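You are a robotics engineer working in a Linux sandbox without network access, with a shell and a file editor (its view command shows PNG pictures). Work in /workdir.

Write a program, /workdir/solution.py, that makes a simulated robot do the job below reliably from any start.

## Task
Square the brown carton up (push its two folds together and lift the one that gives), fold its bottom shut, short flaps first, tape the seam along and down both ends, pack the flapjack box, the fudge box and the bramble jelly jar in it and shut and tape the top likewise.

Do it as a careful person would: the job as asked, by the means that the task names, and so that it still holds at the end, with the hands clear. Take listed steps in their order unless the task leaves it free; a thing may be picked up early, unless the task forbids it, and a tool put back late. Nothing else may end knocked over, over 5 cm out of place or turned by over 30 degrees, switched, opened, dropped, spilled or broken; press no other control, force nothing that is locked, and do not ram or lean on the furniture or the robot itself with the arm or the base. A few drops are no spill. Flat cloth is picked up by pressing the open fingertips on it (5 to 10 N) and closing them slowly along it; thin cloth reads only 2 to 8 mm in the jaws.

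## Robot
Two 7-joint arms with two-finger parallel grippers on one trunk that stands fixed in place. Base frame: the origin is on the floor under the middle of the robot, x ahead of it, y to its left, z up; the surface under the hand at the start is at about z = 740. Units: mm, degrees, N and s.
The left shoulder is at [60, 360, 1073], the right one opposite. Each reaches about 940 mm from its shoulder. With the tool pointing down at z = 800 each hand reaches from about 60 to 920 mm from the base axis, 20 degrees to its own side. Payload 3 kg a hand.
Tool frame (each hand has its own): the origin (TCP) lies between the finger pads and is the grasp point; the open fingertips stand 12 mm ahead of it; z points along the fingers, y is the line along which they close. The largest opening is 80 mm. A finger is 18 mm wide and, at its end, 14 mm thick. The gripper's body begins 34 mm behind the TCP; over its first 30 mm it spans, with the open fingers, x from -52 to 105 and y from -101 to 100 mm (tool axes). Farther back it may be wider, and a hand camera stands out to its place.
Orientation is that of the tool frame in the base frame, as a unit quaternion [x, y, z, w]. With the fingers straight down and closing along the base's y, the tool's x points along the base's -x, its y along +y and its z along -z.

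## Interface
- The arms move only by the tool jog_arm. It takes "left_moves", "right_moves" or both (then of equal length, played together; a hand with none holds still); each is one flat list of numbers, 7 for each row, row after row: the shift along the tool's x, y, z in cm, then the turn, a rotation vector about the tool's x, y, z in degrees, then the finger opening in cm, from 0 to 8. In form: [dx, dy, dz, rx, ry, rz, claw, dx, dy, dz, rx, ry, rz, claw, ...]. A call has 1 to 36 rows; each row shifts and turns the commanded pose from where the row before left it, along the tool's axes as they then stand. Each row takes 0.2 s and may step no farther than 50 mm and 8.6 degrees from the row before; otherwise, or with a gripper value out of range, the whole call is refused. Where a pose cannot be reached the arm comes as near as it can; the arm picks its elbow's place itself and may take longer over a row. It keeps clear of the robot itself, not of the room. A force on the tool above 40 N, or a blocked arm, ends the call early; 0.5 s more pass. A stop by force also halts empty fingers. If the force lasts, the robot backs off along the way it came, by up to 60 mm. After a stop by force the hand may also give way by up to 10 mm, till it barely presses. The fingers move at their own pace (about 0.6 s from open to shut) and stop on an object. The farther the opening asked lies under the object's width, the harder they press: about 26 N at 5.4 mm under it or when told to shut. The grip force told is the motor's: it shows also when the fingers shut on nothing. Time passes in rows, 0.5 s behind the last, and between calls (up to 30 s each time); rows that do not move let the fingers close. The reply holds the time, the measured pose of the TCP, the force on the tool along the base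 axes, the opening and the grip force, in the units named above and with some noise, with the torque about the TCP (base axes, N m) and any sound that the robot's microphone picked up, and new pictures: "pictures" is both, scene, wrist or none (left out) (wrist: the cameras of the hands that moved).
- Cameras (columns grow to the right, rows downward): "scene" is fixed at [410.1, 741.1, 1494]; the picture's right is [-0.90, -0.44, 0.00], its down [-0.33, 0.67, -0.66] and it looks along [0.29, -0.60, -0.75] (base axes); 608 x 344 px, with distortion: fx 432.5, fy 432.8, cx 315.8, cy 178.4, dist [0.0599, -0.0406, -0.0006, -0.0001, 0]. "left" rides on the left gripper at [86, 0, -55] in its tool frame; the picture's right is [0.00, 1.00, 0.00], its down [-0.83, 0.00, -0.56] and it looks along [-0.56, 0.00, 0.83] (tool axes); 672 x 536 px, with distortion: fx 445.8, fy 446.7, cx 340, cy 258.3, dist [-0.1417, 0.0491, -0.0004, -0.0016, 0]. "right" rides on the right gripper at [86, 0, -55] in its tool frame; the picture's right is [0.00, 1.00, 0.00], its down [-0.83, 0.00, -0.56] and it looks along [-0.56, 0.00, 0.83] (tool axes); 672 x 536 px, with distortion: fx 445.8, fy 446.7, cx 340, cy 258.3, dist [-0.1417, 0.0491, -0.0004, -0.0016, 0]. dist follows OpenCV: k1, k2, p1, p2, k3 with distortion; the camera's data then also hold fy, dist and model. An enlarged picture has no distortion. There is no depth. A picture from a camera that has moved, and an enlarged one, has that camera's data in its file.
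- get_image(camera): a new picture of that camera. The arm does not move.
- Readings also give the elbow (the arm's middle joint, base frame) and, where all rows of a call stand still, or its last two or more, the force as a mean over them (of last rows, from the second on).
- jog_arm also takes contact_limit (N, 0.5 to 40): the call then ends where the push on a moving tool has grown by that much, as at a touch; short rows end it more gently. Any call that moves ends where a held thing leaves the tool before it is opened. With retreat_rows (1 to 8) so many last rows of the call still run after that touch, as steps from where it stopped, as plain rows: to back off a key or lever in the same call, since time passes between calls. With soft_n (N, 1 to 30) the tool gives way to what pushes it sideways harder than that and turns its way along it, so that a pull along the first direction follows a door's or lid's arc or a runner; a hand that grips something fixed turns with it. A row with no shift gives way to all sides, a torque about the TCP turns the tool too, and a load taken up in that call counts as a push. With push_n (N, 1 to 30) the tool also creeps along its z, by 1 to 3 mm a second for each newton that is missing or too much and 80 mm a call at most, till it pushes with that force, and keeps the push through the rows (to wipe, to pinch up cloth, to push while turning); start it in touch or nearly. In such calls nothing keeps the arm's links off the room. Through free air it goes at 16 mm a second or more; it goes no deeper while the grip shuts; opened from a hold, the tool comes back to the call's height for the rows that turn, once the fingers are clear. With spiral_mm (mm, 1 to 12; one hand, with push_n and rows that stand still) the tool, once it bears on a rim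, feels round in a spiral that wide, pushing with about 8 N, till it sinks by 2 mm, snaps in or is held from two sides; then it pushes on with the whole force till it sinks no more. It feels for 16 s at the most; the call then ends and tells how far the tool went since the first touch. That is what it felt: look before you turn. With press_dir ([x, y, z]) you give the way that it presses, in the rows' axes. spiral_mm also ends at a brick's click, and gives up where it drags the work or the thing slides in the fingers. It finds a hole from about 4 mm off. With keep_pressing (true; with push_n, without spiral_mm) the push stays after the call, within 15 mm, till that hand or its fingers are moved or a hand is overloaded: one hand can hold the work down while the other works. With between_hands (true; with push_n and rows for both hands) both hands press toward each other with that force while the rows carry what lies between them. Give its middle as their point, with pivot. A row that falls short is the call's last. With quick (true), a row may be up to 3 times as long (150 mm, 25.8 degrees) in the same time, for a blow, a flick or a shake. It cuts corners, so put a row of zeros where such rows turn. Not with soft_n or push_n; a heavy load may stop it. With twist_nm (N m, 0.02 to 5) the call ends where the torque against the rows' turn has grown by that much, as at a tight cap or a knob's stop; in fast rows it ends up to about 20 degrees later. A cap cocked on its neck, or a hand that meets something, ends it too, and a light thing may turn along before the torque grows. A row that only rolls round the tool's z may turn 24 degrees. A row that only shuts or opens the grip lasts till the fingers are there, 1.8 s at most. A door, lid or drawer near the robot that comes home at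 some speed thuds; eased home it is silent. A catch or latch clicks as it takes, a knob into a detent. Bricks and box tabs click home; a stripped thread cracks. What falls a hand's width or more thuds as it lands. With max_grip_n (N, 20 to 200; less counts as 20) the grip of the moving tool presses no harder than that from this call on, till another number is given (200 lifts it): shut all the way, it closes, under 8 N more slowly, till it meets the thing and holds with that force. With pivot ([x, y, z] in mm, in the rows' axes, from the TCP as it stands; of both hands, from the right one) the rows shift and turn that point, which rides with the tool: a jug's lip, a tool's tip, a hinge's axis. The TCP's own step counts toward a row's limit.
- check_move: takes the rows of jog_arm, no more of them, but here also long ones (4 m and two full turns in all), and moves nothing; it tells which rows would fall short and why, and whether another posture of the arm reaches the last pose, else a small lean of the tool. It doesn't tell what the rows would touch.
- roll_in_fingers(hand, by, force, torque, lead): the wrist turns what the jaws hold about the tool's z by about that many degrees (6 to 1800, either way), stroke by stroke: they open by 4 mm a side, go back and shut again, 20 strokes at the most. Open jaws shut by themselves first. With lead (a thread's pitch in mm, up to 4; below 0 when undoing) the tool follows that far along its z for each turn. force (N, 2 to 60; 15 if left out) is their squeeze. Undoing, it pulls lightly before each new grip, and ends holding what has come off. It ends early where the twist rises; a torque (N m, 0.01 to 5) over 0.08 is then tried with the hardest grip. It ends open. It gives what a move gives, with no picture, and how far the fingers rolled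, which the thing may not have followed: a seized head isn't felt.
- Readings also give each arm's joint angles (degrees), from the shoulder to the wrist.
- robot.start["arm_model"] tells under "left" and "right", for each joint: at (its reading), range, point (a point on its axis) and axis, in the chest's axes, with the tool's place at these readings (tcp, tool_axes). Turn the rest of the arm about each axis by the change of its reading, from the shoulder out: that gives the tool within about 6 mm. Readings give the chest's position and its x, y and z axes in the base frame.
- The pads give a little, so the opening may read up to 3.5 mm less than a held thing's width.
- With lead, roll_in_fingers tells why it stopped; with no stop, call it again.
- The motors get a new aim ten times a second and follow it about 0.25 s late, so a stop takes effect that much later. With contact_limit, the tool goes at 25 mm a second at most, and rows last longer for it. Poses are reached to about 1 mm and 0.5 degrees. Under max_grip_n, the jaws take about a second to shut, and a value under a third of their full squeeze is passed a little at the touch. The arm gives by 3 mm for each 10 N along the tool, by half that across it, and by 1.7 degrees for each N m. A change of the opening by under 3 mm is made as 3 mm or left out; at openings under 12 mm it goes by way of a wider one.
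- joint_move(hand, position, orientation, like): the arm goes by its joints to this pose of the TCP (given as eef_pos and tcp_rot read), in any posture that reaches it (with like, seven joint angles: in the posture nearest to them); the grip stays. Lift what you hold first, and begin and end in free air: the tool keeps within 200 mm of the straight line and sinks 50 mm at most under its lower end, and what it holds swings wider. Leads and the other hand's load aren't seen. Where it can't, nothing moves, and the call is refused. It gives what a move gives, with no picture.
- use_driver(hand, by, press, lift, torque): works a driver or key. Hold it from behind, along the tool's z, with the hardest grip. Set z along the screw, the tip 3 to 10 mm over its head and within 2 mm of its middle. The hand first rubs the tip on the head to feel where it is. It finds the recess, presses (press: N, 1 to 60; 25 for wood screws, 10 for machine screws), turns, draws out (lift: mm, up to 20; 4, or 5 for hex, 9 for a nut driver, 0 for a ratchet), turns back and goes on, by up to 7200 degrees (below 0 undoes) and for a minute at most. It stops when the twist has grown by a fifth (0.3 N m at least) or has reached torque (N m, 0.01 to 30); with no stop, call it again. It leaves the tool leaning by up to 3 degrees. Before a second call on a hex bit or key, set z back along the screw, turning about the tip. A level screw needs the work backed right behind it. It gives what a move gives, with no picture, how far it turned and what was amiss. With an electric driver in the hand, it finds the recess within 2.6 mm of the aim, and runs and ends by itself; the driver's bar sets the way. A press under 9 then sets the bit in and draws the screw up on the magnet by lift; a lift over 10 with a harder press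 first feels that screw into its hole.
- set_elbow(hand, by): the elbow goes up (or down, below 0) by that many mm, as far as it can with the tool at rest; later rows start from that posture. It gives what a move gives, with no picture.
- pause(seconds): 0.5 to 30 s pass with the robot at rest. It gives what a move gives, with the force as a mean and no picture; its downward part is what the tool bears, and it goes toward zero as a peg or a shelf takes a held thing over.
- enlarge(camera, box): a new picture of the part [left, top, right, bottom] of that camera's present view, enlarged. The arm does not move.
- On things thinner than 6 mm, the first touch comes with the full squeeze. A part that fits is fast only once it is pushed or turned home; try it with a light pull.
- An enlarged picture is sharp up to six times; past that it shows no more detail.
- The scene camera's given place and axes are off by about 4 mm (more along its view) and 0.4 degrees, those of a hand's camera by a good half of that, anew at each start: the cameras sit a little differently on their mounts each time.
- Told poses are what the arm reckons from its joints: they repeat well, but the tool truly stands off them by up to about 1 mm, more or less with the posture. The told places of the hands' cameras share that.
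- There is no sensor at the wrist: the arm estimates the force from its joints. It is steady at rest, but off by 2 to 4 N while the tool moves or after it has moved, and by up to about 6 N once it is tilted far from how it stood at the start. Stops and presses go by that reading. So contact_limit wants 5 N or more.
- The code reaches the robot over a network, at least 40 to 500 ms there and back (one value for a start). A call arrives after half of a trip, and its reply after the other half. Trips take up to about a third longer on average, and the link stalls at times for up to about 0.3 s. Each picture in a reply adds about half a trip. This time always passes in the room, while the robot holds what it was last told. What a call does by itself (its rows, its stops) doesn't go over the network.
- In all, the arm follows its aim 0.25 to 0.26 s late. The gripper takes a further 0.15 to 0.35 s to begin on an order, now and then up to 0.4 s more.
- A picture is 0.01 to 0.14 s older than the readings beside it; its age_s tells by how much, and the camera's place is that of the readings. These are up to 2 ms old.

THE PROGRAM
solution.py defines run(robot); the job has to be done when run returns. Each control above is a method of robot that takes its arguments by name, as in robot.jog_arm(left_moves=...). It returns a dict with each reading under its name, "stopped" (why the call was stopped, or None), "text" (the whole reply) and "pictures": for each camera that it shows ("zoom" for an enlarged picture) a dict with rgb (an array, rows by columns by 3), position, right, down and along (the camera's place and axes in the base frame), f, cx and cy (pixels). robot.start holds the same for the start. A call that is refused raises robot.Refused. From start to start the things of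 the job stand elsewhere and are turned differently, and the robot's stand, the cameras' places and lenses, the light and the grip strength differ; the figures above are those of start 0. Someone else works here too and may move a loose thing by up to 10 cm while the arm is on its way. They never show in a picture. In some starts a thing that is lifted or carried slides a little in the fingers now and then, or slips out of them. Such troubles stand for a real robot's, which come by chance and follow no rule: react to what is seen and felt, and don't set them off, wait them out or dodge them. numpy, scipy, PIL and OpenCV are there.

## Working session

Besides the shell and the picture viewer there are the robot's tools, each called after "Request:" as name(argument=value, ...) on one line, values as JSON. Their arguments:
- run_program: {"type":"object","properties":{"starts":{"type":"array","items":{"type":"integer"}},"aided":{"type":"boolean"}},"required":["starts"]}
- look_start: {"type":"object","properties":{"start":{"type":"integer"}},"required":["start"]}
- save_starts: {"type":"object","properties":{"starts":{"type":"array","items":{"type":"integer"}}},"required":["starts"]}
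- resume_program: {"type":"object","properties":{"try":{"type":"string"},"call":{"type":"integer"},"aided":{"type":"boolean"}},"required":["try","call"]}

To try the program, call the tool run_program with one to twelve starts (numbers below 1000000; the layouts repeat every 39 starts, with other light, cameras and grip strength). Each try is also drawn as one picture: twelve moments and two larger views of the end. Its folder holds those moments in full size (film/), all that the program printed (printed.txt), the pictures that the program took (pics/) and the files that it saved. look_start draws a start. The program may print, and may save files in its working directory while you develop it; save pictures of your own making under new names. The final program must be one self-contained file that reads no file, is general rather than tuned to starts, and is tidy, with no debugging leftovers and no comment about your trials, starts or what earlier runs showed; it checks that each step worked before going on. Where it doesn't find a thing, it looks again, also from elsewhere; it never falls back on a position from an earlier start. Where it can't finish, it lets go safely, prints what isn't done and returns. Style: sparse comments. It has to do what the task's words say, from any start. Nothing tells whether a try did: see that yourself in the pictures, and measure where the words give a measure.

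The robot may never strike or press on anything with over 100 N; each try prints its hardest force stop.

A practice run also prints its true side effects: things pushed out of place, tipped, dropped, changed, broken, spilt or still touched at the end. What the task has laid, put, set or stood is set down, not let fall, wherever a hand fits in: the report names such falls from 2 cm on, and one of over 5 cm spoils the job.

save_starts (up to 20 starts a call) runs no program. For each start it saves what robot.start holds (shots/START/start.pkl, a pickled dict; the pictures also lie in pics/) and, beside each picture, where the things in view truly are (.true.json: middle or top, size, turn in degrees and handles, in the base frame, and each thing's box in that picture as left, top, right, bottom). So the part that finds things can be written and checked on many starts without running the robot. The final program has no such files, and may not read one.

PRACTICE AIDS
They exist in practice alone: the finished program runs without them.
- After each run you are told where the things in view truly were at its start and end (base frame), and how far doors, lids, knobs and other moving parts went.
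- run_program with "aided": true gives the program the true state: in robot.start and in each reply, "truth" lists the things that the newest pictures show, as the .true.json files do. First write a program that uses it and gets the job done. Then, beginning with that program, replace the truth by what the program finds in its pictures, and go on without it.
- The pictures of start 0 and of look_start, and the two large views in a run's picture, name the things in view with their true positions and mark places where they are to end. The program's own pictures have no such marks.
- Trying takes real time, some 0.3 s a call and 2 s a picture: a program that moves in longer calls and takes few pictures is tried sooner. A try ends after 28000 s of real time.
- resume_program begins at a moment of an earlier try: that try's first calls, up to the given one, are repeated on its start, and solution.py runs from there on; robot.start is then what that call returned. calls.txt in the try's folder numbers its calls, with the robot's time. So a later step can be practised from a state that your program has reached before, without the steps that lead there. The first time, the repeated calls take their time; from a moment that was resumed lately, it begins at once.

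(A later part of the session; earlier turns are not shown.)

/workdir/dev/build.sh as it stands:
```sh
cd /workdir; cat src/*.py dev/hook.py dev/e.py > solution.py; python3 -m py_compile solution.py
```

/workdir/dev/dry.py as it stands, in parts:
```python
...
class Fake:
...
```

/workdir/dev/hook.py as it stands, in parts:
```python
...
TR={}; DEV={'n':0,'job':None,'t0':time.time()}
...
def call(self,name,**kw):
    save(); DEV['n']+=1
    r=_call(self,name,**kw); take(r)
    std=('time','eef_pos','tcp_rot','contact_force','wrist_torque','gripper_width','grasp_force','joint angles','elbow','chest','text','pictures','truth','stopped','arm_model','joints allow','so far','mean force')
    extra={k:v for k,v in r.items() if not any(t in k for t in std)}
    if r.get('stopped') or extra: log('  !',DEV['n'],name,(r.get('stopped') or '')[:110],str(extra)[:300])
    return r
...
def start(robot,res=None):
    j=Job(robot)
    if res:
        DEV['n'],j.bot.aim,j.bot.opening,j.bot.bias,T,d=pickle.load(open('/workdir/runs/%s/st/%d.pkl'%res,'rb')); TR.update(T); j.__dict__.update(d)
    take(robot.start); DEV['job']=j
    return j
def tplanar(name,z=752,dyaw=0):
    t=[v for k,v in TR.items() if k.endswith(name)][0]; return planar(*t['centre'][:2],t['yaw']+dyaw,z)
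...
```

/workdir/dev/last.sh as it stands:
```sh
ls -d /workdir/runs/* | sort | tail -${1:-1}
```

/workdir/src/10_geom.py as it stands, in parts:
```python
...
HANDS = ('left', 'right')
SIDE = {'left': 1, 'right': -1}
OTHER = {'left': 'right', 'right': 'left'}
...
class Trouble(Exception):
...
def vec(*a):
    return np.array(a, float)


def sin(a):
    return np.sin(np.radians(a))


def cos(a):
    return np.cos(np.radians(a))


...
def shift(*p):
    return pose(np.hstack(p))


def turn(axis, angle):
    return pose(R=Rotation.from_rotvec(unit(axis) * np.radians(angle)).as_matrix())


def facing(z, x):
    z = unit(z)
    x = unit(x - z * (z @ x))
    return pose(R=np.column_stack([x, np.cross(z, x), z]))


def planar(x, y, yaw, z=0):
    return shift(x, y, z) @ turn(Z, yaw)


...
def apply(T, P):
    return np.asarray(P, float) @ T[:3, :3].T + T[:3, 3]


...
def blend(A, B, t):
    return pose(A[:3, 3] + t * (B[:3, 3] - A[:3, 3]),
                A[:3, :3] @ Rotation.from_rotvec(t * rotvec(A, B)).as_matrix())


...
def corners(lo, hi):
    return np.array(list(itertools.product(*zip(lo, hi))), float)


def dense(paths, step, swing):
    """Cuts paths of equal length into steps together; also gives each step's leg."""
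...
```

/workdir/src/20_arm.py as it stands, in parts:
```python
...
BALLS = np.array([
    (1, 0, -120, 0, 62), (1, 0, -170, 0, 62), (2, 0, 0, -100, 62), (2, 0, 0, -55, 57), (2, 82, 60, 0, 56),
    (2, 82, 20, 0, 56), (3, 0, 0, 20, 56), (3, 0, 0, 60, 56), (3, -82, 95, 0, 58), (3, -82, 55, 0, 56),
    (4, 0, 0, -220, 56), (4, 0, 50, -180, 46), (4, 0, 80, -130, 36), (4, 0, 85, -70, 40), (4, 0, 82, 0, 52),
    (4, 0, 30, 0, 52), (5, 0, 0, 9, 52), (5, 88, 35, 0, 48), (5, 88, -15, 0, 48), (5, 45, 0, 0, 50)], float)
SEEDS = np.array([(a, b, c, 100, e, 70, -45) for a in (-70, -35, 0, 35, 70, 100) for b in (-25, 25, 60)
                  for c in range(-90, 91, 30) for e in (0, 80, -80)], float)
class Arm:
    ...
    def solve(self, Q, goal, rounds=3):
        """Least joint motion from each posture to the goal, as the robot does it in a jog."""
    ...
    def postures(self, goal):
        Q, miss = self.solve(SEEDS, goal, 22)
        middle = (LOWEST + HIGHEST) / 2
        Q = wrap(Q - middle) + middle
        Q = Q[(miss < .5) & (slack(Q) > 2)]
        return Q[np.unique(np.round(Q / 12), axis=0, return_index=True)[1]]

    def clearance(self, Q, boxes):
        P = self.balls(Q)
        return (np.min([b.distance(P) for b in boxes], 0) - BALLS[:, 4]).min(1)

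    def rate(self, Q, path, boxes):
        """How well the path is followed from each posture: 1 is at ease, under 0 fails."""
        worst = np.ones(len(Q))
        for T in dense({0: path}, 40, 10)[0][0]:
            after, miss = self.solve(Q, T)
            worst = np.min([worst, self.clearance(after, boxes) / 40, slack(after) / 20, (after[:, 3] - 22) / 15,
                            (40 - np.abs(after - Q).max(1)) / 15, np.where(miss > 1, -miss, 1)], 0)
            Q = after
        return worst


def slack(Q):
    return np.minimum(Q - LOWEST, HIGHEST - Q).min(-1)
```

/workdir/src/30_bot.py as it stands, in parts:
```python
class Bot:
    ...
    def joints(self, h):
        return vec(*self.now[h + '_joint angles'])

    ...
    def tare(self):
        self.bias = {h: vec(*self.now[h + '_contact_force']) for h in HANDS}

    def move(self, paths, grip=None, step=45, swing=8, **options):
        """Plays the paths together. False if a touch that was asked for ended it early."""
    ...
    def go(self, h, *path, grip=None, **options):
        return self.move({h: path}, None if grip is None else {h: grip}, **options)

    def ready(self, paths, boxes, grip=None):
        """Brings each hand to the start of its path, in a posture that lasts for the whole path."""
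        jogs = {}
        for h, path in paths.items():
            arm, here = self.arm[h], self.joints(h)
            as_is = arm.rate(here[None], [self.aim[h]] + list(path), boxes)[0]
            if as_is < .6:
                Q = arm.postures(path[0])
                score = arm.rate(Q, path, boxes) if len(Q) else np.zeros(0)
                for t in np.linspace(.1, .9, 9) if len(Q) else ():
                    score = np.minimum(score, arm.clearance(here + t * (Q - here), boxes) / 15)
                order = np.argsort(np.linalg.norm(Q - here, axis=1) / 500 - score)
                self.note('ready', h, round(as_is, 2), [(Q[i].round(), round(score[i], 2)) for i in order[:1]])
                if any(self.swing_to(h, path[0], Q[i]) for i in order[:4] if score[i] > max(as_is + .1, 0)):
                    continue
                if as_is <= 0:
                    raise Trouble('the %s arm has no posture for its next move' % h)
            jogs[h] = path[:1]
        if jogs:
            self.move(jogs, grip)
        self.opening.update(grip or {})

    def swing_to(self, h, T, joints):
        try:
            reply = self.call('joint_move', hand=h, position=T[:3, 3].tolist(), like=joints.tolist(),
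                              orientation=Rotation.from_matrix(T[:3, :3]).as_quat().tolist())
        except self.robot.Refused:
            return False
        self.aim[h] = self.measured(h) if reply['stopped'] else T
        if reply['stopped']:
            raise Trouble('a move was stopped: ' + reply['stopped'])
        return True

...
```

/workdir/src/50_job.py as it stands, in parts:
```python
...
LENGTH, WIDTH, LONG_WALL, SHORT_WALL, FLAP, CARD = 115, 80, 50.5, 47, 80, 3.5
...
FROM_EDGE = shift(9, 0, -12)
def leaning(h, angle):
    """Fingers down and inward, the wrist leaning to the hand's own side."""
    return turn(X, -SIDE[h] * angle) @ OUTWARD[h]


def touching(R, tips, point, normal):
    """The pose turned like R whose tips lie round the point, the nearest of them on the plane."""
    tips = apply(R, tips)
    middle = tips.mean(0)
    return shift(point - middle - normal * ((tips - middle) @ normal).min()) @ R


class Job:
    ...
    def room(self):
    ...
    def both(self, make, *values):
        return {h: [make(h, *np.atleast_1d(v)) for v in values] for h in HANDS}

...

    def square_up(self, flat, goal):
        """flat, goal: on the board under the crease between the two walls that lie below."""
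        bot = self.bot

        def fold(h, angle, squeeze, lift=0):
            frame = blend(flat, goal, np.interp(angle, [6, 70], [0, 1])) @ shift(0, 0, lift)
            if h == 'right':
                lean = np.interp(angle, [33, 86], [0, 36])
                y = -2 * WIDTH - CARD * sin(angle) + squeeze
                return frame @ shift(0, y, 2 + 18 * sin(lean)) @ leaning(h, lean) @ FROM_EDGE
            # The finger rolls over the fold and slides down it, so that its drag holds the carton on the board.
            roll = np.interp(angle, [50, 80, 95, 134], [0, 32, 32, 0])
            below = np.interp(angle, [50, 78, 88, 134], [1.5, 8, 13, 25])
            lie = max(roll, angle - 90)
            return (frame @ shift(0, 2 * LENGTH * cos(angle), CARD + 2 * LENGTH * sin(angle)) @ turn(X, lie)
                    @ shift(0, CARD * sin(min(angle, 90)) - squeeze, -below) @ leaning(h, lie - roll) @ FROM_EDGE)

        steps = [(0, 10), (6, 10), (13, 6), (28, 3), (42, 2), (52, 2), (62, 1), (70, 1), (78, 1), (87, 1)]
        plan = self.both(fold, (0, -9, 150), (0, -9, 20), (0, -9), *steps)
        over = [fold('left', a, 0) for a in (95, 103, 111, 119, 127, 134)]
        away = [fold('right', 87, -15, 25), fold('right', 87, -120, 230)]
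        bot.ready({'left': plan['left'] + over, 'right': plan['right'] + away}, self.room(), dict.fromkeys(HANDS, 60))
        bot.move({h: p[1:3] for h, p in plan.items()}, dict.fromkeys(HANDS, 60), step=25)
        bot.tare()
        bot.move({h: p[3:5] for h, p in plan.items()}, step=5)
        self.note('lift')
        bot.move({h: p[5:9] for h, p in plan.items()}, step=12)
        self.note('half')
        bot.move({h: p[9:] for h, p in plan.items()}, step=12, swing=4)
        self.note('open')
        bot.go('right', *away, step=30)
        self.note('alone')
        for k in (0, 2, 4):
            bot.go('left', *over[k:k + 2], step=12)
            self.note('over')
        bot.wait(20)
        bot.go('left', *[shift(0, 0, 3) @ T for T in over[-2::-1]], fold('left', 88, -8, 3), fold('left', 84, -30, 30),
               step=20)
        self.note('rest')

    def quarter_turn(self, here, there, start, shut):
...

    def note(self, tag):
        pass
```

```bash
cd /workdir && cat > tmp/t.py <<'E'
import sys; sys.argv=['',4]; __name__='x'
exec(open('/workdir/dev/dry.py').read())
def best(j,h,path):
    arm=j.bot.arm[h]; Q=arm.postures(path[0])
    if not len(Q): return -9,None
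    sc=arm.rate(Q,path,j.room()); i=np.argmax(sc); return max(-9,sc[i]),Q[i].round()
for n,yaws in ((25,(0,-30)),(16,(0,-30)),(14,(0,30))):
    f=Fake(n); j=start(f); j.board=tplanar('packing board',dyaw=90)
    for yaw in yaws:
      st=j.board@planar(-35,0,yaw)
      for h in HANDS:
        out=[]
        for tilt in (65,):
          for p0 in (-80,-60,-40,-20):
            o=''
            for roll in (0,90,180,270):
              path=[st@shift(0,0,z)@turn(Y,p0+90*t)@shift(0,SIDE[h]*80,0)@leaning(h,tilt)@shift(0,0,-14)@turn(Z,roll*SIDE[h]) for t,z in ((0,118),(.5,180),(1,75))]
              sc,q=best(j,h,path); o+='%5.1f'%sc
            out.append('%d:%s'%(p0,o))
        print(n,yaw,h[0],' | '.join(out),flush=True)
E
time python3 tmp/t.py
```

```text
25 0 l -80: -0.4 -0.4  0.9  0.9 | -60: -0.5 -0.9  1.0  1.0 | -40:  0.8 -0.3  0.8  0.8 | -20:  0.2 -0.2  0.2  0.2
25 0 r -80: -4.2 -0.4  1.0  1.0 | -60: -1.2 -1.5  1.0  1.0 | -40:  0.6 -2.4  0.9  0.9 | -20:  0.3 -3.3  0.3  0.3
25 -30 l -80:  0.2 -0.5  0.9  0.9 | -60:  1.0 -1.5  1.0  1.0 | -40:  0.9 -2.5  0.9  0.9 | -20:  0.4 -0.5  0.4  0.4
25 -30 r -80: -3.9 -4.0 -3.7 -3.7 | -60: -9.0 -9.0 -9.0 -9.0 | -40: -9.0 -9.0 -9.0 -9.0 | -20:  0.3 -2.6  0.3  0.3
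16 0 l -80: -1.1 -1.2  0.9  0.9 | -60:  0.6 -2.3  1.0  1.0 | -40:  0.8 -0.4  0.8  0.8 | -20:  0.2 -0.6  0.1  0.2
16 0 r -80: -1.1 -1.2  1.0  1.0 | -60:  0.3 -2.3  1.0  1.0 | -40:  0.9 -2.9  0.9  0.9 | -20:  0.3 -2.6  0.1  0.3
16 -30 l -80: -9.0 -9.0 -9.0 -9.0 | -60: -9.0 -9.0 -9.0 -9.0 | -40: -9.0 -9.0 -9.0 -9.0 | -20: -9.0 -9.0 -9.0 -9.0
16 -30 r -80: -2.7 -0.6 -0.1 -0.3 | -60: -2.7 -1.5  0.2  0.2 | -40:  0.6 -2.6  0.7  0.7 | -20:  0.3 -2.7  0.3  0.3
14 0 l -80: -9.0 -9.0 -9.0 -9.0 | -60: -9.0 -9.0 -9.0 -9.0 | -40: -9.0 -9.0 -9.0 -9.0 | -20: -9.0 -9.0 -9.0 -9.0
14 0 r -80: -1.5  0.2  0.4  0.4 | -60: -0.3 -0.7  0.5  0.5 | -40:  0.4 -1.6  0.6  0.6 | -20:  0.3 -2.3  0.3  0.3
14 30 l -80: -0.4 -0.4  1.0  1.0 | -60: -0.1 -3.1  1.0  1.0 | -40:  0.7  0.0  0.2  0.7 | -20: -9.0 -9.0 -9.0 -9.0
14 30 r -80: -4.0  0.5  1.0  1.0 | -60: -0.3 -0.3  1.0  1.0 | -40:  0.6 -1.1  1.0  1.0 | -20:  0.6 -1.9  0.6  0.6
real	0m21.622s
user	0m21.667s
sys	0m0.124s
```

```bash
cd /workdir && python3 - <<'E'
s=open('src/50_job.py').read()
a=s.index('    def square_up'); b=s.index('    def note')
new='''    def square_up(self, flat, goal):
        """flat, goal: on the board under the crease between the two walls that lie below."""
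        bot = self.bot

        def fold(h, angle, squeeze, lift=0):
            frame = blend(flat, goal, np.interp(angle, [6, 70], [0, 1])) @ shift(0, 0, lift)
            if h == 'right':
                lean = np.interp(angle, [33, 86], [0, 36])
                y = -2 * WIDTH - CARD * sin(angle) + squeeze
                return frame @ shift(0, y, 2 + 18 * sin(lean)) @ leaning(h, lean) @ FROM_EDGE
            # The finger rolls over the fold and bears on it, which keeps the carton from sliding.
            roll = np.interp(angle, [72, 88, 112, 134], [0, 30, 30, 10])
            below = np.interp(angle, [54, 70, 88, 134], [1.5, 6, 6.5, 9])
            lie = max(roll, angle - 90)
            return (frame @ shift(0, 2 * LENGTH * cos(angle), CARD + 2 * LENGTH * sin(angle)) @ turn(X, lie)
                    @ shift(0, CARD * sin(min(angle, 90)) - squeeze, -below) @ leaning(h, lie - roll) @ FROM_EDGE)

        steps = [(0, 10), (6, 10), (13, 6), (28, 3), (42, 2), (54, 2), (63, 1), (72, 1), (80, 1), (88, 0)]
        plan = self.both(fold, (0, -9, 150), (0, -9, 20), (0, -9), *steps)
        over = [fold('left', a, 0) for a in (96, 104, 112, 119, 126, 132)]
        away = [fold('right', 88, -15, 25), fold('right', 88, -120, 230)]
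        bot.ready({'left': plan['left'] + over, 'right': plan['right'] + away}, self.room(), dict.fromkeys(HANDS, 60))
        bot.move({h: p[1:3] for h, p in plan.items()}, dict.fromkeys(HANDS, 60), step=25)
        bot.tare()
        bot.move({h: p[3:5] for h, p in plan.items()}, step=5)
        self.note('lift')
        bot.move({h: p[5:] for h, p in plan.items()}, step=12, swing=4)
        self.note('open')
        bot.go('right', *away, step=30)
        self.note('alone')
        for k in (0, 3):
            bot.go('left', *over[k:k + 3], step=12)
            self.note('over')
        bot.wait(14)
        bot.go('left', *[shift(0, 0, 3) @ T for T in over[-2::-1]], fold('left', 88, -8, 3), fold('left', 84, -30, 30),
               fold('left', 84, -130, 60), step=20)
        self.note('rest')

    def quarter_turn(self, here, there, start, shut):
        """Squeezes the long walls and tips the carton away by 90 degrees, from `start`."""
        bot = self.bot
        hull = corners((-LENGTH - CARD, 0, -LONG_WALL - (CARD if shut else FLAP)), (LENGTH + CARD, 0, LONG_WALL + FLAP))

        def hold(h, t, lift, gap, up=0):
            height = lift - apply(turn(Y, start + 90 * t), hull)[:, 2].min()
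            return (blend(here, there, t) @ shift(0, 0, height + up) @ turn(Y, 90 * t - 75)
                    @ shift(0, SIDE[h] * (WIDTH + CARD + gap), 22) @ leaning(h, 66) @ turn(Z, 180) @ shift(-9, 0, -12))

        turning = [(t, 14, -4) for t in np.linspace(0, 1, 13)]
        plan = self.both(hold, (0, 0, 70, 150), (0, 0, 30), (0, 0, -4), *turning, (1, 0, -4), (1, 0, 8), (1, 0, 30, 20),
                         (1, 0, 70, 200))
        bot.ready(plan, self.room(), dict.fromkeys(HANDS, 40))
        bot.move({h: p[1:2] for h, p in plan.items()}, dict.fromkeys(HANDS, 40), step=30)
        bot.tare()
        bot.move({h: p[2:3] for h, p in plan.items()}, step=8)
        self.note('squeezed')
        bot.move({h: p[3:-4] for h, p in plan.items()}, step=20, swing=4)
        self.note('turned')
        bot.move({h: p[-4:-2] for h, p in plan.items()}, step=5)
        self.note('down')
        bot.move({h: p[-2:] for h, p in plan.items()}, step=35)

    def on_long_flap(self, frame, h, angle, r, gap, R):
        """The hand with its tips on its long flap: outside for a gap over zero, else inside."""
        s, face = SIDE[h], 1 if gap >= 0 else -1
        along, normal = vec(0, -s * sin(angle), cos(angle)), vec(0, s * cos(angle), sin(angle))
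        point = vec(0, s * WIDTH, LONG_WALL) + r * along + (gap + CARD * (face > 0)) * normal
        return frame @ touching(R, [(-9, 0, 12), (9, 0, 12)], point, face * normal)

    def spread_long_flaps(self, frame):
        """frame: the middle of the tube. The hands need the room."""
        bot = self.bot

        def press(h, angle, gap=.01, lift=0):
            return shift(0, 0, lift) @ self.on_long_flap(frame, h, -angle, 58, -gap, leaning(h, 18))

        plan = self.both(press, (0, 12, 70), (0, 12), *range(0, 106, 15))
        bot.ready(plan, self.room(), dict.fromkeys(HANDS, 60))
        bot.move({h: p[1:2] for h, p in plan.items()}, dict.fromkeys(HANDS, 60), step=25)
        bot.tare()
        bot.move({h: p[2:7] for h, p in plan.items()}, step=12)
        self.note('spread')
        bot.move({h: p[7:] for h, p in plan.items()}, step=12)
        self.note('spread')
        bot.wait(3)
        bot.move(self.both(press, 80, 60, 40, (30, 10, 90)), step=25)
        self.note('rest')

    def fold_short_flaps(self, frame, beyond):
        """Each flap is bent past shut and held, so that it stays down."""
        bot = self.bot

        def press(h, angle, gap=0, lift=0):
            end = -SIDE[h]
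            along, normal = vec(-end * sin(angle), 0, cos(angle)), vec(end * cos(angle), 0, sin(angle))
            r = np.interp(angle, [0, 45, 90, 135], [62, 54, 44, 42])
            point = vec(end * LENGTH, 0, SHORT_WALL + lift) + r * along + (CARD + gap) * normal
            lean = 15 if h == 'left' else np.interp(angle, [0, 70], [12, 0])
            return frame @ touching(turn(Y, -lean) @ facing(-Z, -X), [(-9, 0, 12), (9, 0, 12)], point, normal)

        plan = self.both(press, (0, 18, 110), (0, 18), *range(0, 121, 10), beyond)
        bot.ready(plan, self.room(), dict.fromkeys(HANDS, 50))
        bot.move({h: p[1:2] for h, p in plan.items()}, dict.fromkeys(HANDS, 50), step=30)
        bot.tare()
        for k in (6, 11, 14, 16):
            bot.move({h: p[{6: 2, 11: 6, 14: 11, 16: 14}[k]:k] for h, p in plan.items()}, step=12)
            self.note('short')
        for wait in (2, 8, 15):
            bot.wait(wait)
            self.note('held')
            bot.move(self.both(press, 110, 90, 70, 50), step=20)
            self.note('rest')
            if wait < 15:
                bot.move(self.both(press, 70, 90, 110, beyond), step=20)
        bot.move(self.both(press, (50, 10, 130)))

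'''
open('src/50_job.py','w').write(s[:a]+new+s[b:])
E
cat > dev/e.py <<'E'
def experiment(robot):
    j=start(robot); b=j.bot
    j.board=tplanar('packing board',dyaw=90)
    flat=tplanar('brown carton',dyaw=90)@shift(0,-115,0)
    goal=j.board@shift(-30,80,0)
    j.square_up(flat,goal)
    j.station=j.board@planar(-40,0,-8)
    here=goal@shift(0,-80,0)
    if not hasattr(robot,'gap'):
        here[:2,3]=(vec(*TR['brown carton']['centre'])+TR['back wall']['centre'])[:2]/2
    j.quarter_turn(here,j.station,90,False)
    j.note('standing')
    b.call('get_image',camera='scene')
    F=j.station@shift(0,0,130.5)
    j.spread_long_flaps(F)
    j.fold_short_flaps(F,133)
    j.note('done')
E
sh dev/build.sh; for n in 4 16 25; do python3 dev/dry.py $n | cut -c1-150 | grep -v 'F(0,0,0)'; done
```

```text
    ready right -2.21 [(array([ 59.,  25., -42., 116.,  23.,  47., -87.]), np.float64(0.44))]
    ready right -0.35 [(array([ 24.,   4., -17., 140., 113.,  68., -43.]), np.float64(0.31))]
    ready left -7.84 [(array([  5.,   7.,  19., 112.,  18.,  58., -84.]), np.float64(1.0))]
    ready right -8.87 [(array([ 33.,   5.,  -4., 116.,  19.,  50., -64.]), np.float64(1.0))]
  ?? call 26 arm gap 15 bad 0
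  ?? call 27 arm gap 17 bad 0
  ?? call 28 arm gap -23 bad 0
  ?? call 29 arm gap -45 bad 0
  ?? call 30 arm gap -44 bad 0
  ?? call 31 arm gap -39 bad 0
  ?? call 33 arm gap -44 bad 0
  ?? call 34 arm gap -44 bad 0
  ?? call 36 arm gap -44 bad 0
  ?? call 37 arm gap -44 bad 0
  ?? call 39 arm gap -44 bad 0
  ?? call 40 arm gap -39 bad 0
end call 40 real 3 s

    ready right -1.22 [(array([ 33.,  37., -23.,  92.,  17.,  55., -86.]), np.float64(1.0))]
    ready right -0.35 [(array([ -5.,  19.,  10., 120., 105.,  65., -37.]), np.float64(0.31))]
    ready left -7.65 [(array([  2.,  28.,  24.,  85.,   7.,  65., -78.]), np.float64(1.0))]
    ready right -8.59 [(array([  5.,  21.,  20.,  94.,  10.,  57., -63.]), np.float64(1.0))]
    ready right -45.38 []
Traceback (most recent call last):
  File "<string>", line 497, in run
  File "<string>", line 516, in experiment
  File "<string>", line 434, in fold_short_flaps
  File "<string>", line 269, in ready
Trouble: the right arm has no posture for its next move

end call 25 real 2 s

    ready right -1.6 [(array([ 55.,  14., -36., 129.,  13.,  40., -80.]), np.float64(0.3))]
    ready right -0.35 [(array([ 22.,  -4., -16., 150., 111.,  68., -45.]), np.float64(0.31))]
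    ready left -7.94 [(array([ 20.,  -0.,   7., 121.,  21.,  55., -82.]), np.float64(1.0))]
    ready right -8.74 [(array([ 37.,  -5.,  -7., 127.,  18.,  48., -63.]), np.float64(1.0))]
    ready left -0.11 [(array([ 46., -22.,   2., 139., -11.,  52.,  47.]), np.float64(1.0))]
  ?? call 29 arm gap -16 bad 0
  ?? call 30 arm gap -36 bad 0
  ?? call 31 arm gap -36 bad 0
  ?? call 32 arm gap -31 bad 0
  ?? call 34 arm gap -36 bad 0
  ?? call 35 arm gap -36 bad 0
  ?? call 37 arm gap -36 bad 0
  ?? call 38 arm gap -36 bad 0
  ?? call 40 arm gap -36 bad 0
  ?? call 41 arm gap -31 bad 0
end call 41 real 3 s
```

```bash
cd /workdir && python3 - <<'E'
s=open('src/20_arm.py').read()
s=s.replace('''SEEDS = np''','''HAND_BALLS = np.array([(0, 0, -130, 48), (0, 0, -165, 46), (0, -62, -128, 26), (0, 90, -115, 15), (88, 0, -64, 20),
                       (-41, 0, -62, 18)] + [(0, y, z, 21) for y in range(-80, 81, 40) for z in (-54, -88)], float)
RADII = np.r_[BALLS[:, 4], HAND_BALLS[:, 3]]
SEEDS = np''')
a=s.index('    def rate'); b=s.index('def slack')
s=s[:a]+'''    def body(self, Q, T):
        hand = apply(T, HAND_BALLS[:, :3])
        return np.concatenate([self.balls(Q), np.broadcast_to(hand, (len(Q),) + hand.shape)], 1)

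    def follow(self, Q, path, boxes):
        """How well the path goes from each posture (1 is at ease, under 0 fails), and the joints at its corners."""
        worst, track = np.ones(len(Q)), [Q]
        poses, legs = dense({0: path}, 60, 12)
        for T, leg in zip(poses[0], legs):
            after, miss = self.solve(Q, T)
            worst = np.min([worst, self.clearance(after, boxes) / 40, slack(after) / 20, (after[:, 3] - 22) / 15,
                            (45 - np.abs(after - Q).max(1)) / 15, np.where(miss > 1, -miss, 1)], 0)
            Q = after
            track[leg:] = [Q]
        return worst, np.stack(track, 1)


def gap_between(A, B):
    """Least distance of two arms' balls, moment by moment."""
    return (np.linalg.norm(A[..., :, None, :] - B[..., None, :, :], axis=-1) - RADII[:, None] - RADII).min((-1, -2))


'''+s[b:]
open('src/20_arm.py','w').write(s)
s=open('src/30_bot.py').read()
a=s.index('    def ready'); b=s.index('    def swing_to')
s=s[:a]+'''    def ways(self, h, paths, boxes):
        """The best few of (score, cost, path, posture to swing to or None, balls along the path)."""
        arm, here, found = self.arm[h], self.joints(h), []
        for rank, path in enumerate(paths):
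            def add(score, cost, track, joints):
                balls = np.array([arm.body(q[None], T)[0] for q, T in zip(track, path)])
                found.append((score, cost + .03 * rank, path, joints, balls))

            score, track = arm.follow(here[None], [self.aim[h]] + path, boxes)
            add(score[0], 0, track[0, 1:], None)
            Q = arm.postures(path[0])
            if len(Q):
                score, track = arm.follow(Q, path, boxes)
                for t in np.linspace(.1, .9, 9):
                    score = np.minimum(score, arm.clearance(here + t * (Q - here), boxes) / 15)
                cost = .2 + np.linalg.norm(Q - here, axis=1) / 700
                for i in np.argsort(cost - score)[:14:2]:
                    add(score[i], cost[i], track[i], Q[i])
        return sorted((w for w in found if w[0] > 0), key=lambda w: w[1] - w[0])[:30]

    def choose(self, choices, boxes):
        """choices: for each hand its possible paths, all of one length. Gives the score and a way for each hand."""
        ways = {h: self.ways(h, choices[h], boxes) if h in choices else
                [(1, 0, None, None, self.arm[h].body(self.joints(h)[None], self.aim[h]))] for h in HANDS}
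        best = -np.inf, -1, None
        for a, b in itertools.product(ways['left'], ways['right']):
            if min(a[0], b[0]) - (a[1] + b[1]) / 2 > best[0]:
                score = min(a[0], b[0], gap_between(a[4], b[4]).min() / 35)
                if score > 0 and score - (a[1] + b[1]) / 2 > best[0]:
                    best = score - (a[1] + b[1]) / 2, score, {h: w for h, w in zip(HANDS, (a, b)) if h in choices}
        return best[1:]

    def ready(self, choices, boxes, grip=None):
        """Brings each hand to the start of one of its paths, in a posture that lasts for all of it. Gives the paths."""
        score, ways = self.choose(choices, boxes)
        if score <= 0:
            raise Trouble('the arms have no posture for their next move')
        self.note('ready', round(score, 2), [(h[0], round(w[0], 2), [w[2] is p for p in choices[h]].index(True), w[3] if w[3] is None else w[3].round()) for h, w in ways.items()])
        for h, way in ways.items():
            if way[3] is not None and not self.swing_to(h, way[2][0], way[3]):
                raise Trouble('the %s arm found no way to its next move' % h)
        jogs = {h: way[2][:1] for h, way in ways.items() if way[3] is None}
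        if jogs:
            self.move(jogs, grip)
        self.opening.update(grip or {})
        return {h: way[2] for h, way in ways.items()}

'''+s[b:]
open('src/30_bot.py','w').write(s)
E
sh dev/build.sh; cat > tmp/t.py <<'E'
import sys; sys.argv=['',4]; __name__='x'
exec(open('/workdir/dev/dry.py').read())
def press(frame,end,angle,lean,yaw,side,gap=0,lift=0):
    along, normal = vec(-end * sin(angle), 0, cos(angle)), vec(end * cos(angle), 0, sin(angle))
    r = np.interp(angle, [0, 45, 90, 135], [62, 54, 44, 42])
    point = vec(end * LENGTH, 0, SHORT_WALL + lift) + r * along + (CARD + gap) * normal
    l=lean if end<0 else np.interp(angle,[0,70],[22,lean])
    return frame @ touching(turn(X,-side)@turn(Y, -l) @turn(Z,yaw)@ facing(-Z, -X), corners((-9,-14,12),(9,14,12)), point, normal)
for n,st in ((25,(-40,0,-5)),(4,(-40,0,-8)),(16,(-45,0,-12)),(8,(-45,0,-12)),(14,(-40,40,30))):
    f=Fake(n); j=start(f); j.board=tplanar('packing board',dyaw=90)
    F=j.board@planar(*st,130.5)
    for far in HANDS:
      for side in (0,12):
        ch={}; names={}
        for h in HANDS:
            e=1 if h==far else -1
            names[h]=[(l,0) for l in ((0,10) if e>0 else (15,25,35))]
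            ch[h]=[[press(F,e,a,l,y,side*SIDE[h],g,z) for a,g,z in((0,15,60),(0,15,0),(45,0,0),(90,0,0),(133,0,0))] for l,y in names[h]]
        sc,w=j.bot.choose(ch,j.room())
        print(n,'far',far,side,round(sc,2),w and [(names[h][[v[2] is p for p in ch[h]].index(True)],round(v[0],2)) for h,v in w.items()],flush=True)
E
time python3 tmp/t.py
```

```text
25 far left 0 0.33 [((0, 0), np.float64(0.98)), ((25, 0), np.float64(0.37))]
25 far left 12 0.49 [((0, 0), np.float64(0.98)), ((25, 0), np.float64(0.49))]
25 far right 0 0.41 [((35, 0), np.float64(0.54)), ((10, 0), np.float64(0.53))]
25 far right 12 0.62 [((25, 0), np.float64(0.81)), ((0, 0), np.float64(1.0))]
4 far left 0 0.48 [((0, 0), np.float64(1.0)), ((35, 0), np.float64(0.48))]
4 far left 12 0.62 [((0, 0), np.float64(1.0)), ((25, 0), np.float64(0.67))]
4 far right 0 0.7 [((35, 0), np.float64(1.0)), ((0, 0), np.float64(1.0))]
4 far right 12 0.93 [((35, 0), np.float64(1.0)), ((0, 0), np.float64(0.93))]
16 far left 0 0.66 [((0, 0), np.float64(1.0)), ((35, 0), np.float64(0.68))]
16 far left 12 0.62 [((0, 0), np.float64(1.0)), ((25, 0), np.float64(0.98))]
16 far right 0 0.75 [((35, 0), np.float64(1.0)), ((0, 0), np.float64(1.0))]
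16 far right 12 0.98 [((35, 0), np.float64(1.0)), ((0, 0), np.float64(1.0))]
8 far left 0 0.75 [((0, 0), np.float64(1.0)), ((35, 0), np.float64(0.84))]
8 far left 12 0.62 [((0, 0), np.float64(1.0)), ((25, 0), np.float64(0.69))]
8 far right 0 -1 None
8 far right 12 0.98 [((35, 0), np.float64(1.0)), ((0, 0), np.float64(1.0))]
14 far left 0 -1 None
14 far left 12 -1 None
14 far right 0 -1 None
14 far right 12 0.95 [((35, 0), np.float64(0.95)), ((0, 0), np.float64(1.0))]
real	0m14.211s
user	0m14.328s
sys	0m0.048s
```

```bash
cd /workdir && cat > tmp/t.py <<'E'
import sys; sys.argv=['',4]; __name__='x'
exec(open('/workdir/dev/dry.py').read())
def press(frame,h,end,angle,lean,side,gap=0,lift=0):
    along, normal = vec(-end * sin(angle), 0, cos(angle)), vec(end * cos(angle), 0, sin(angle))
    r = np.interp(angle, [0, 45, 90, 135], [62, 52, 38, 34])
    point = vec(end * LENGTH, 0, SHORT_WALL + lift) + r * along + (CARD + gap) * normal
    if end<0: return frame @ touching(turn(Y,-lean)@leaning(h,side), corners((-9,SIDE[h]*40,12),(9,SIDE[h]*54,12)), point, normal)
    l=np.interp(angle,[0,70],[22,lean])
    return frame @ touching(turn(X,-side*SIDE[h])@turn(Y, -l) @ facing(-Z, -X), corners((-9,-14,12),(9,14,12)), point, normal)
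for n,st in ((25,(-40,0,-5)),(7,(-40,0,-5)),(4,(-40,0,-8)),(16,(-45,0,-12)),(8,(-45,0,-12)),(10,(-45,0,-12)),(14,(-40,40,30)),(22,(-40,40,30))):
    f=Fake(n); j=start(f); j.board=tplanar('packing board',dyaw=90)
    F=j.board@planar(*st,130.5)
    for far in HANDS:
        ch={}; names={}
        for h in HANDS:
            e=1 if h==far else -1
            names[h]=[(0,0),(10,0)] if e>0 else [(20,0),(30,0),(20,20),(30,20)]
            ch[h]=[[press(F,h,e,a,l,s,g,z) for a,g,z in((0,15,60),(0,15,0),(45,0,0),(90,0,0),(133,0,0))] for l,s in names[h]]
        sc,w=j.bot.choose(ch,j.room())
        print(n,'far',far,round(sc,2),w and [(names[h][[v[2] is p for p in ch[h]].index(True)],float(round(v[0],2))) for h,v in w.items()],flush=True)
E
time python3 tmp/t.py
```

```text
25 far left 0.49 [((0, 0), 0.98), ((30, 20), 0.49)]
25 far right 0.83 [((30, 20), 0.83), ((0, 0), 0.97)]
7 far left 0.61 [((0, 0), 0.73), ((30, 20), 0.61)]
7 far right 0.88 [((30, 20), 0.88), ((0, 0), 0.98)]
4 far left 0.39 [((0, 0), 1.0), ((20, 0), 0.39)]
4 far right 0.83 [((30, 20), 0.96), ((0, 0), 0.83)]
16 far left 0.89 [((0, 0), 1.0), ((30, 20), 1.0)]
16 far right 0.89 [((30, 20), 1.0), ((0, 0), 1.0)]
8 far left 0.89 [((0, 0), 1.0), ((30, 20), 1.0)]
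8 far right -1 None
10 far left 0.89 [((0, 0), 1.0), ((30, 20), 0.92)]
10 far right 0.89 [((30, 20), 0.97), ((0, 0), 1.0)]
14 far left -1 None
14 far right 0.89 [((30, 20), 1.0), ((0, 0), 1.0)]
22 far left -1 None
22 far right 0.89 [((30, 20), 1.0), ((0, 0), 1.0)]
real	0m12.197s
user	0m12.250s
sys	0m0.080s
```

```bash
cd /workdir && python3 - <<'E'
s=open('src/30_bot.py').read()
a=s.index('    def ways'); b=s.index('    def swing_to')
s=s[:a]+'''    def ways(self, h, path, boxes):
        """Ways to begin a path: score, cost, the posture to swing to (None: jog there), balls along the path."""
        arm, here, found = self.arm[h], self.joints(h), []
        if path is None:
            return [(1, 0, None, arm.body(here[None], self.aim[h]))]

        def add(score, cost, joints, track):
            if score > 0:
                found.append((score, cost, joints, np.array([arm.body(q[None], T)[0] for q, T in zip(track, path)])))

        score, track = arm.follow(here[None], [self.aim[h]] + path, boxes)
        add(score[0], 0, None, track[0, 1:])
        Q = arm.postures(path[0])
        if len(Q):
            score, track = arm.follow(Q, path, boxes)
            for t in np.linspace(.1, .9, 9):
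                score = np.minimum(score, arm.clearance(here + t * (Q - here), boxes) / 15)
            cost = .1 + np.linalg.norm(Q - here, axis=1) / 1400
            for i in np.argsort(2 * cost - score)[:20:2]:
                add(score[i], cost[i], Q[i], track[i])
        return found

    def choose(self, plan, boxes):
        """The score of a plan (a path for one hand or both), and the posture in which each hand begins it."""
        best = -np.inf, 0, None
        for a, b in itertools.product(*[self.ways(h, plan.get(h), boxes) for h in HANDS]):
            if min(a[0], b[0]) - a[1] - b[1] > best[0]:
                n = min(len(a[3]), len(b[3])) if len(plan) == 2 else None
                score = min(a[0], b[0], gap_between(a[3][:n], b[3][:n]).min() / 35)
                if score > 0 and score - a[1] - b[1] > best[0]:
                    best = score - a[1] - b[1], score, dict(zip(HANDS, (a[2], b[2])))
        return best[1:]

    def ready(self, plans, boxes, grip=None):
        """Takes the first plan that goes easily, else the best, and brings the hands to its start. Gives its number."""
        tried = []
        for plan in plans:
            tried.append(self.choose(plan, boxes))
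            if tried[-1][0] > .55:
                break
        k = int(np.argmax([score for score, _ in tried]))
        (score, joints), plan = tried[k], plans[k]
        self.note('ready', k, [round(float(t[0]), 2) for t in tried], joints and [q if q is None else q.round() for q in joints.values()])
        if score <= 0:
            raise Trouble('the arms have no posture for their next move')
        for h in plan:
            if joints[h] is not None and not self.swing_to(h, plan[h][0], joints[h]):
                raise Trouble('the %s arm found no way to its next move' % h)
        jogs = {h: path[:1] for h, path in plan.items() if joints[h] is None}
        if jogs:
            self.move(jogs, grip)
        self.opening.update(grip or {})
        return k

'''+s[b:]
open('src/30_bot.py','w').write(s)
s=open('src/50_job.py').read()
s=s.replace("bot.ready({'left': plan['left'] + over, 'right': plan['right'] + away},","bot.ready([{'left': plan['left'] + over, 'right': plan['right'] + away}],").replace("bot.ready(plan,","bot.ready([plan],")
a=s.index('    def fold_short_flaps'); b=s.index('    def note')
s=s[:a]+'''    def fold_short_flaps(self, frame, beyond):
        """Each flap is bent past shut and held, so that it stays down."""
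        bot = self.bot

        def press(h, angle, gap=0, lift=0):
            end = 1 if h == far else -1
            along, normal = vec(-end * sin(angle), 0, cos(angle)), vec(end * cos(angle), 0, sin(angle))
            r = np.interp(angle, [0, 45, 90, 135], [62, 52, 38, 36])
            point = vec(end * LENGTH, 0, SHORT_WALL + lift) + r * along + (CARD + gap) * normal
            if h == far:
                R = turn(Y, -np.interp(angle, [0, 70], [20, 0])) @ facing(-Z, -X)
                return frame @ touching(R, corners((-9, -14, 12), (9, 14, 12)), point, normal)
            finger = corners((-9, 40 * SIDE[h], 12), (9, 54 * SIDE[h], 12))
            return frame @ touching(turn(Y, -30) @ leaning(h, 18), finger, point, normal)

        plans = []
        for far in ('right', 'left'):
            plans.append(self.both(press, (0, 25, 90), (0, 25), *range(0, 121, 10), beyond))
        k = bot.ready(plans, self.room())
        far, plan = ('right', 'left')[k], plans[k]
        bot.move({h: p[1:2] for h, p in plan.items()}, {far: 0, OTHER[far]: 80}, step=20)
        bot.tare()
        for k in (6, 11, 14, 16):
            bot.move({h: p[{6: 2, 11: 6, 14: 11, 16: 14}[k]:k] for h, p in plan.items()}, step=12)
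            self.note('short')
        for wait in (2, 8, 15):
            bot.wait(wait)
            self.note('held')
            bot.move(self.both(press, 110, 90, 70, 50), step=20)
            self.note('rest')
            if wait < 15:
                bot.move(self.both(press, 70, 90, 110, beyond), step=20)
        bot.move(self.both(press, (50, 10, 130)))

'''+s[b:]
open('src/50_job.py','w').write(s)
E
sh dev/build.sh; for n in 4 16 25; do python3 dev/dry.py $n | cut -c1-150 | grep -v 'F(0,0,0)'; done
```

```text
    ready 0 [0.44] [None, array([ 59.,  25., -42., 116.,  23.,  47., -87.])]
    ready 0 [0.31] [None, array([ 24.,   4., -17., 140., 113.,  68., -43.])]
    ready 0 [1.0] [array([  5.,   7.,  19., 112.,  18.,  58., -84.]), array([ 33.,   5.,  -4., 116.,  19.,  50., -64.])]
    ready 0 [0.74] [array([ 97., -48., -56., 155., -73.,  38., -10.]), None]
end call 41 real 3 s

    ready 0 [1.0] [None, array([ 33.,  37., -23.,  92.,  17.,  55., -86.])]
    ready 0 [0.31] [None, array([ -5.,  19.,  10., 120., 105.,  65., -37.])]
    ready 0 [1.0] [array([  2.,  28.,  24.,  85.,   7.,  65., -78.]), array([  5.,  21.,  20.,  94.,  10.,  57., -63.])]
    ready 0 [0.0, 0.0] None
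Traceback (most recent call last):
  File "<string>", line 549, in run
  File "<string>", line 568, in experiment
  File "<string>", line 485, in fold_short_flaps
  File "<string>", line 311, in ready
Trouble: the arms have no posture for their next move

end call 25 real 4 s

    ready 0 [0.31] [None, array([ 55.,  14., -36., 129.,  13.,  40., -80.])]
    ready 0 [0.31] [None, array([ 22.,  -4., -16., 150., 111.,  68., -45.])]
    ready 0 [1.0] [array([ 20.,  -0.,   7., 121.,  21.,  55., -82.]), array([ 37.,  -5.,  -7., 127.,  18.,  48., -63.])]
    ready 0 [0.65] [array([102., -52., -52., 158., -75.,  45.,  -1.]), None]
  ?? call 38 arm gap 24 bad 0
  ?? call 40 arm gap 24 bad 0
end call 41 real 4 s
```

Request:
run_program(starts=[4], aided=true)

```text
start 4: the program ran to its end; ended at 97 s after 30 calls; force stops 1, the hardest at 55 N; side effects: treat box left bottom is still touched; treat box left top is still touched; picture: runs/019_start4/film.png
truly, at the start (base frame, mm): brown carton middle [623.0, 123.0, 754.0], turned -90.0 degrees; flapjack box middle [581.0, 412.0, 772.0], turned 8.0 degrees; brown carton inside top [579.0, 123.0, 835.0], turned -90.0 degrees; fudge box middle [694.0, 354.0, 770.0], turned 87.0 degrees; bramble jelly jar middle [764.0, 394.0, 783.0], turned -103.0 degrees; brown carton back bottom flap middle [531.0, -37.0, 763.0], turned to 0.0 degrees (shut 90.0, open 0.0); brown carton back wall middle [623.0, -37.0, 763.0], turned to 178.0 degrees (shut 90.0, open 0.0); brown carton front bottom flap middle [532.0, 123.0, 754.0], turned to 0.0 degrees (shut 90.0, open 0.0); packing board middle [623.0, 23.0, 746.0], turned -90.0 degrees; brown carton left bottom flap middle [536.0, 158.0, 760.0],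 turned to 0.0 degrees (shut 90.0, open 0.0); brown carton left wall middle [624.0, 158.0, 760.0], turned to 2.0 degrees (shut 90.0, open 0.0); brown carton back top flap middle [714.0, -38.0, 763.0], turned to 0.0 degrees (shut 90.0, open 0.0); mandarin middle [389.0, 778.0, 878.0], turned 160.0 degrees; apple middle [398.0, 754.0, 827.0], turned -160.0 degrees; orange middle [331.0, 728.0, 832.0], turned -86.0 degrees; brown carton front top flap middle [715.0, 122.0, 754.0], turned to 0.0 degrees (shut 90.0, open 0.0)
truly, at the end (base frame, mm): brown carton middle [587.0, 103.0, 868.0], turned -94.0 degrees; flapjack box middle [581.0, 412.0, 772.0], turned 8.0 degrees; fudge box middle [694.0, 354.0, 770.0], turned 87.0 degrees; bramble jelly jar middle [764.0, 394.0, 783.0], turned -103.0 degrees; brown carton left top flap middle [660.0, 38.0, 956.0], turned to 42.2 degrees (shut 90.0, open 0.0); brown carton left bottom flap middle [504.0, 48.0, 960.0], turned to 35.6 degrees (shut 90.0, open 0.0); brown carton left wall middle [583.0, 43.0, 983.0], turned to 79.1 degrees (shut 90.0, open 0.0); brown carton front bottom flap middle [496.0, 112.0, 868.0], turned to -5.2 degrees (shut 90.0, open 0.0); brown carton back bottom flap middle [485.0, -54.0, 869.0], turned to -0.0 degrees (shut 90.0, open 0.0); brown carton back top flap middle [668.0, -66.0, 869.0], turned to 0.8 degrees (shut 90.0, open 0.0); brown carton front top flap middle [678.0, 102.0, 867.0], turned to -7.1 degrees (shut 90.0, open 0.0); brown carton back wall middle [576.0, -60.0, 869.0], turned to 100.9 degrees (shut 90.0, open 0.0); brown carton right bottom flap middle [493.0, 5.0, 755.0], turned to 1.2 degrees (shut 90.0, open 0.0); packing board middle [623.0, 23.0, 746.0], turned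 -90.0 degrees; blue tape gun middle [625.0, -280.0, 781.0], turned 5.0 degrees; carton leaflet middle [932.0, 227.0, 873.0], turned -91.0 degrees
truly, parts that move: brown carton back bottom flap turns from 90 (shut) to 0 (open) degrees: 0 at the start, 0 to 0 on the way, -0 at the end; brown carton back wall turns from 90 (shut) to 0 (open) degrees: 178 at the start, 45.4 to 178 on the way, 100.9 at the end; brown carton front bottom flap turns from 90 (shut) to 0 (open) degrees: 0 at the start, -5.2 to 0 on the way, -5.2 at the end; brown carton left bottom flap turns from 90 (shut) to 0 (open) degrees: 0 at the start, 0 to 35.6 on the way, 35.6 at the end; brown carton left wall turns from 90 (shut) to 0 (open) degrees: 2 at the start, 2 to 134.6 on the way, 79.1 at the end; brown carton back top flap turns from 90 (shut) to 0 (open) degrees: 0 at the start, 0 to 0.9 on the way, 0.8 at the end; brown carton front top flap turns from 90 (shut) to 0 (open) degrees: 0 at the start, -7.1 to 0.5 on the way, -7.1 at the end; brown carton left top flap turns from 90 (shut) to 0 (open) degrees: 0 at the start, 0 to 42.2 on the way, 42.2 at the end
```

```bash
cd /workdir; D=$(sh dev/last.sh); echo $D; cat $D/log.txt | cut -c1-200; cp $D/film.png tmp/m.png
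```

```text
/workdir/runs/019_start4
    ready 0 [0.44] [None, array([ 59.,  25., -42., 116.,  23.,  47., -87.])]
4 12s lift l e(1,9,-1) F(0,20,0) r e(1,-9,-1) F(0,-18,-1) | br(0,100,13) ba(0,-60,22) -90.0 6 lw=7
5 18s open l e(1,1,3) F(0,3,6) r e(1,0,0) F(2,-3,-3) | br(-30,86,118) ba(-29,-77,133) -90.0 85 lw=90
6 20s alone l e(1,1,1) F(-1,2,5) r e(0,0,-1) F(3,2,-3) | br(-30,80,117) ba(-29,-84,118) -90.0 82 lw=82
7 23s over l e(1,-5,12) F(2,-4,23) r e(0,0,-1) F(3,2,-3) | br(-30,30,114) ba(-29,-134,113) 90.0 107 lw=107
8 25s over l e(1,0,-1) F(0,2,0) r e(0,0,-1) F(1,1,-2) | br(-29,21,90) ba(-29,-141,80) 90.0 137 lw=135
10 44s rest l e(1,0,-1) F(1,0,0) r e(0,0,-1) F(1,-1,-2) | br(-29,109,118) ba(-29,-54,119) -90.0 89 lw=89
    ready 0 [0.31] [None, array([ 24.,   4., -17., 140., 113.,  68., -43.])]
14 55s squeezed l e(1,4,-1) F(1,8,0) r e(1,-4,0) F(3,-6,0) | br(-28,83,119) ba(-23,-81,119) 90.0 90 lw=90
15 61s turned l e(2,4,-1) F(0,6,-3) r e(1,-3,0) F(2,-3,1) | br(-76,84,118) ba(-96,-79,119) -97.0 86 lw=86
16 63s down l e(1,1,0) F(0,-1,-2) r e(0,-1,1) F(2,3,2) | br(-76,85,118) ba(-95,-78,118) -97.0 85 lw=86
17 65s standing l e(0,1,0) F(0,-1,-2) r e(-1,-1,1) F(2,4,0) | br(-76,85,118) ba(-95,-78,118) -97.0 85 lw=86
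  ! 18 get_image  {'taken': ''}
    ready 0 [1.0] [array([  5.,   7.,  19., 112.,  18.,  58., -84.]), array([ 21.,   5.,   8., 116.,  18.,  50., -64.])]
22 77s spread l e(0,0,0) F(1,0,-2) r e(0,0,0) F(1,-1,-4) | br(-75,90,117) ba(-95,-73,118) -97.0 83 lw=83 rbf=1
23 79s spread l e(0,0,1) F(1,1,-2) r e(0,0,1) F(2,0,-4) | br(-75,90,117) ba(-95,-73,118) -97.0 83 lw=83 rbf=1
25 85s rest l e(0,0,0) F(1,0,-4) r e(0,0,0) F(0,0,-3) | br(-75,90,117) ba(-95,-73,118) -97.0 83 lw=83 rbf=1
    ready 0 [0.81] [array([ 97., -48., -56., 155., -73.,  38., -10.]), None]
29 96s short l e(0,0,1) F(-1,1,4) r e(-1,1,1) F(2,0,1) | br(-42,83,116) ba(-49,-80,117) -92.0 79 lbf=9 ltf=3 lw=78 rbf=1
  ! 30 jog_arm stopped in row 5 (left hand): the force on the tool passed its limit at 55 N (the readings are from after the  {}
Traceback (most recent call last):
  File "solution.py", line 549, in run
    try: experiment(robot)
         ~~~~~~~~~~^^^^^^^
  File "solution.py", line 568, in experiment
    j.fold_short_flaps(F,133)
    ~~~~~~~~~~~~~~~~~~^^^^^^^
  File "solution.py", line 490, in fold_short_flaps
    bot.move({h: p[{6: 2, 11: 6, 14: 11, 16: 14}[k]:k] for h, p in plan.items()}, step=12)
    ~~~~~~~~^^^^^^^^^^^^^^^^^^^^^^^^^^^^^^^^^^^^^^^^^^^^^^^^^^^^^^^^^^^^^^^^^^^^^^^^^^^^^^
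  File "solution.py", line 261, in move
    raise Trouble('a move was stopped: ' + reply['stopped'])
<run_path>.Trouble: a move was stopped: stopped in row 5 (left hand): the force on the tool passed its limit at 55 N (the readings are from after the stop); the commanded pose is now the measured one

end call 30 real 184 s
```

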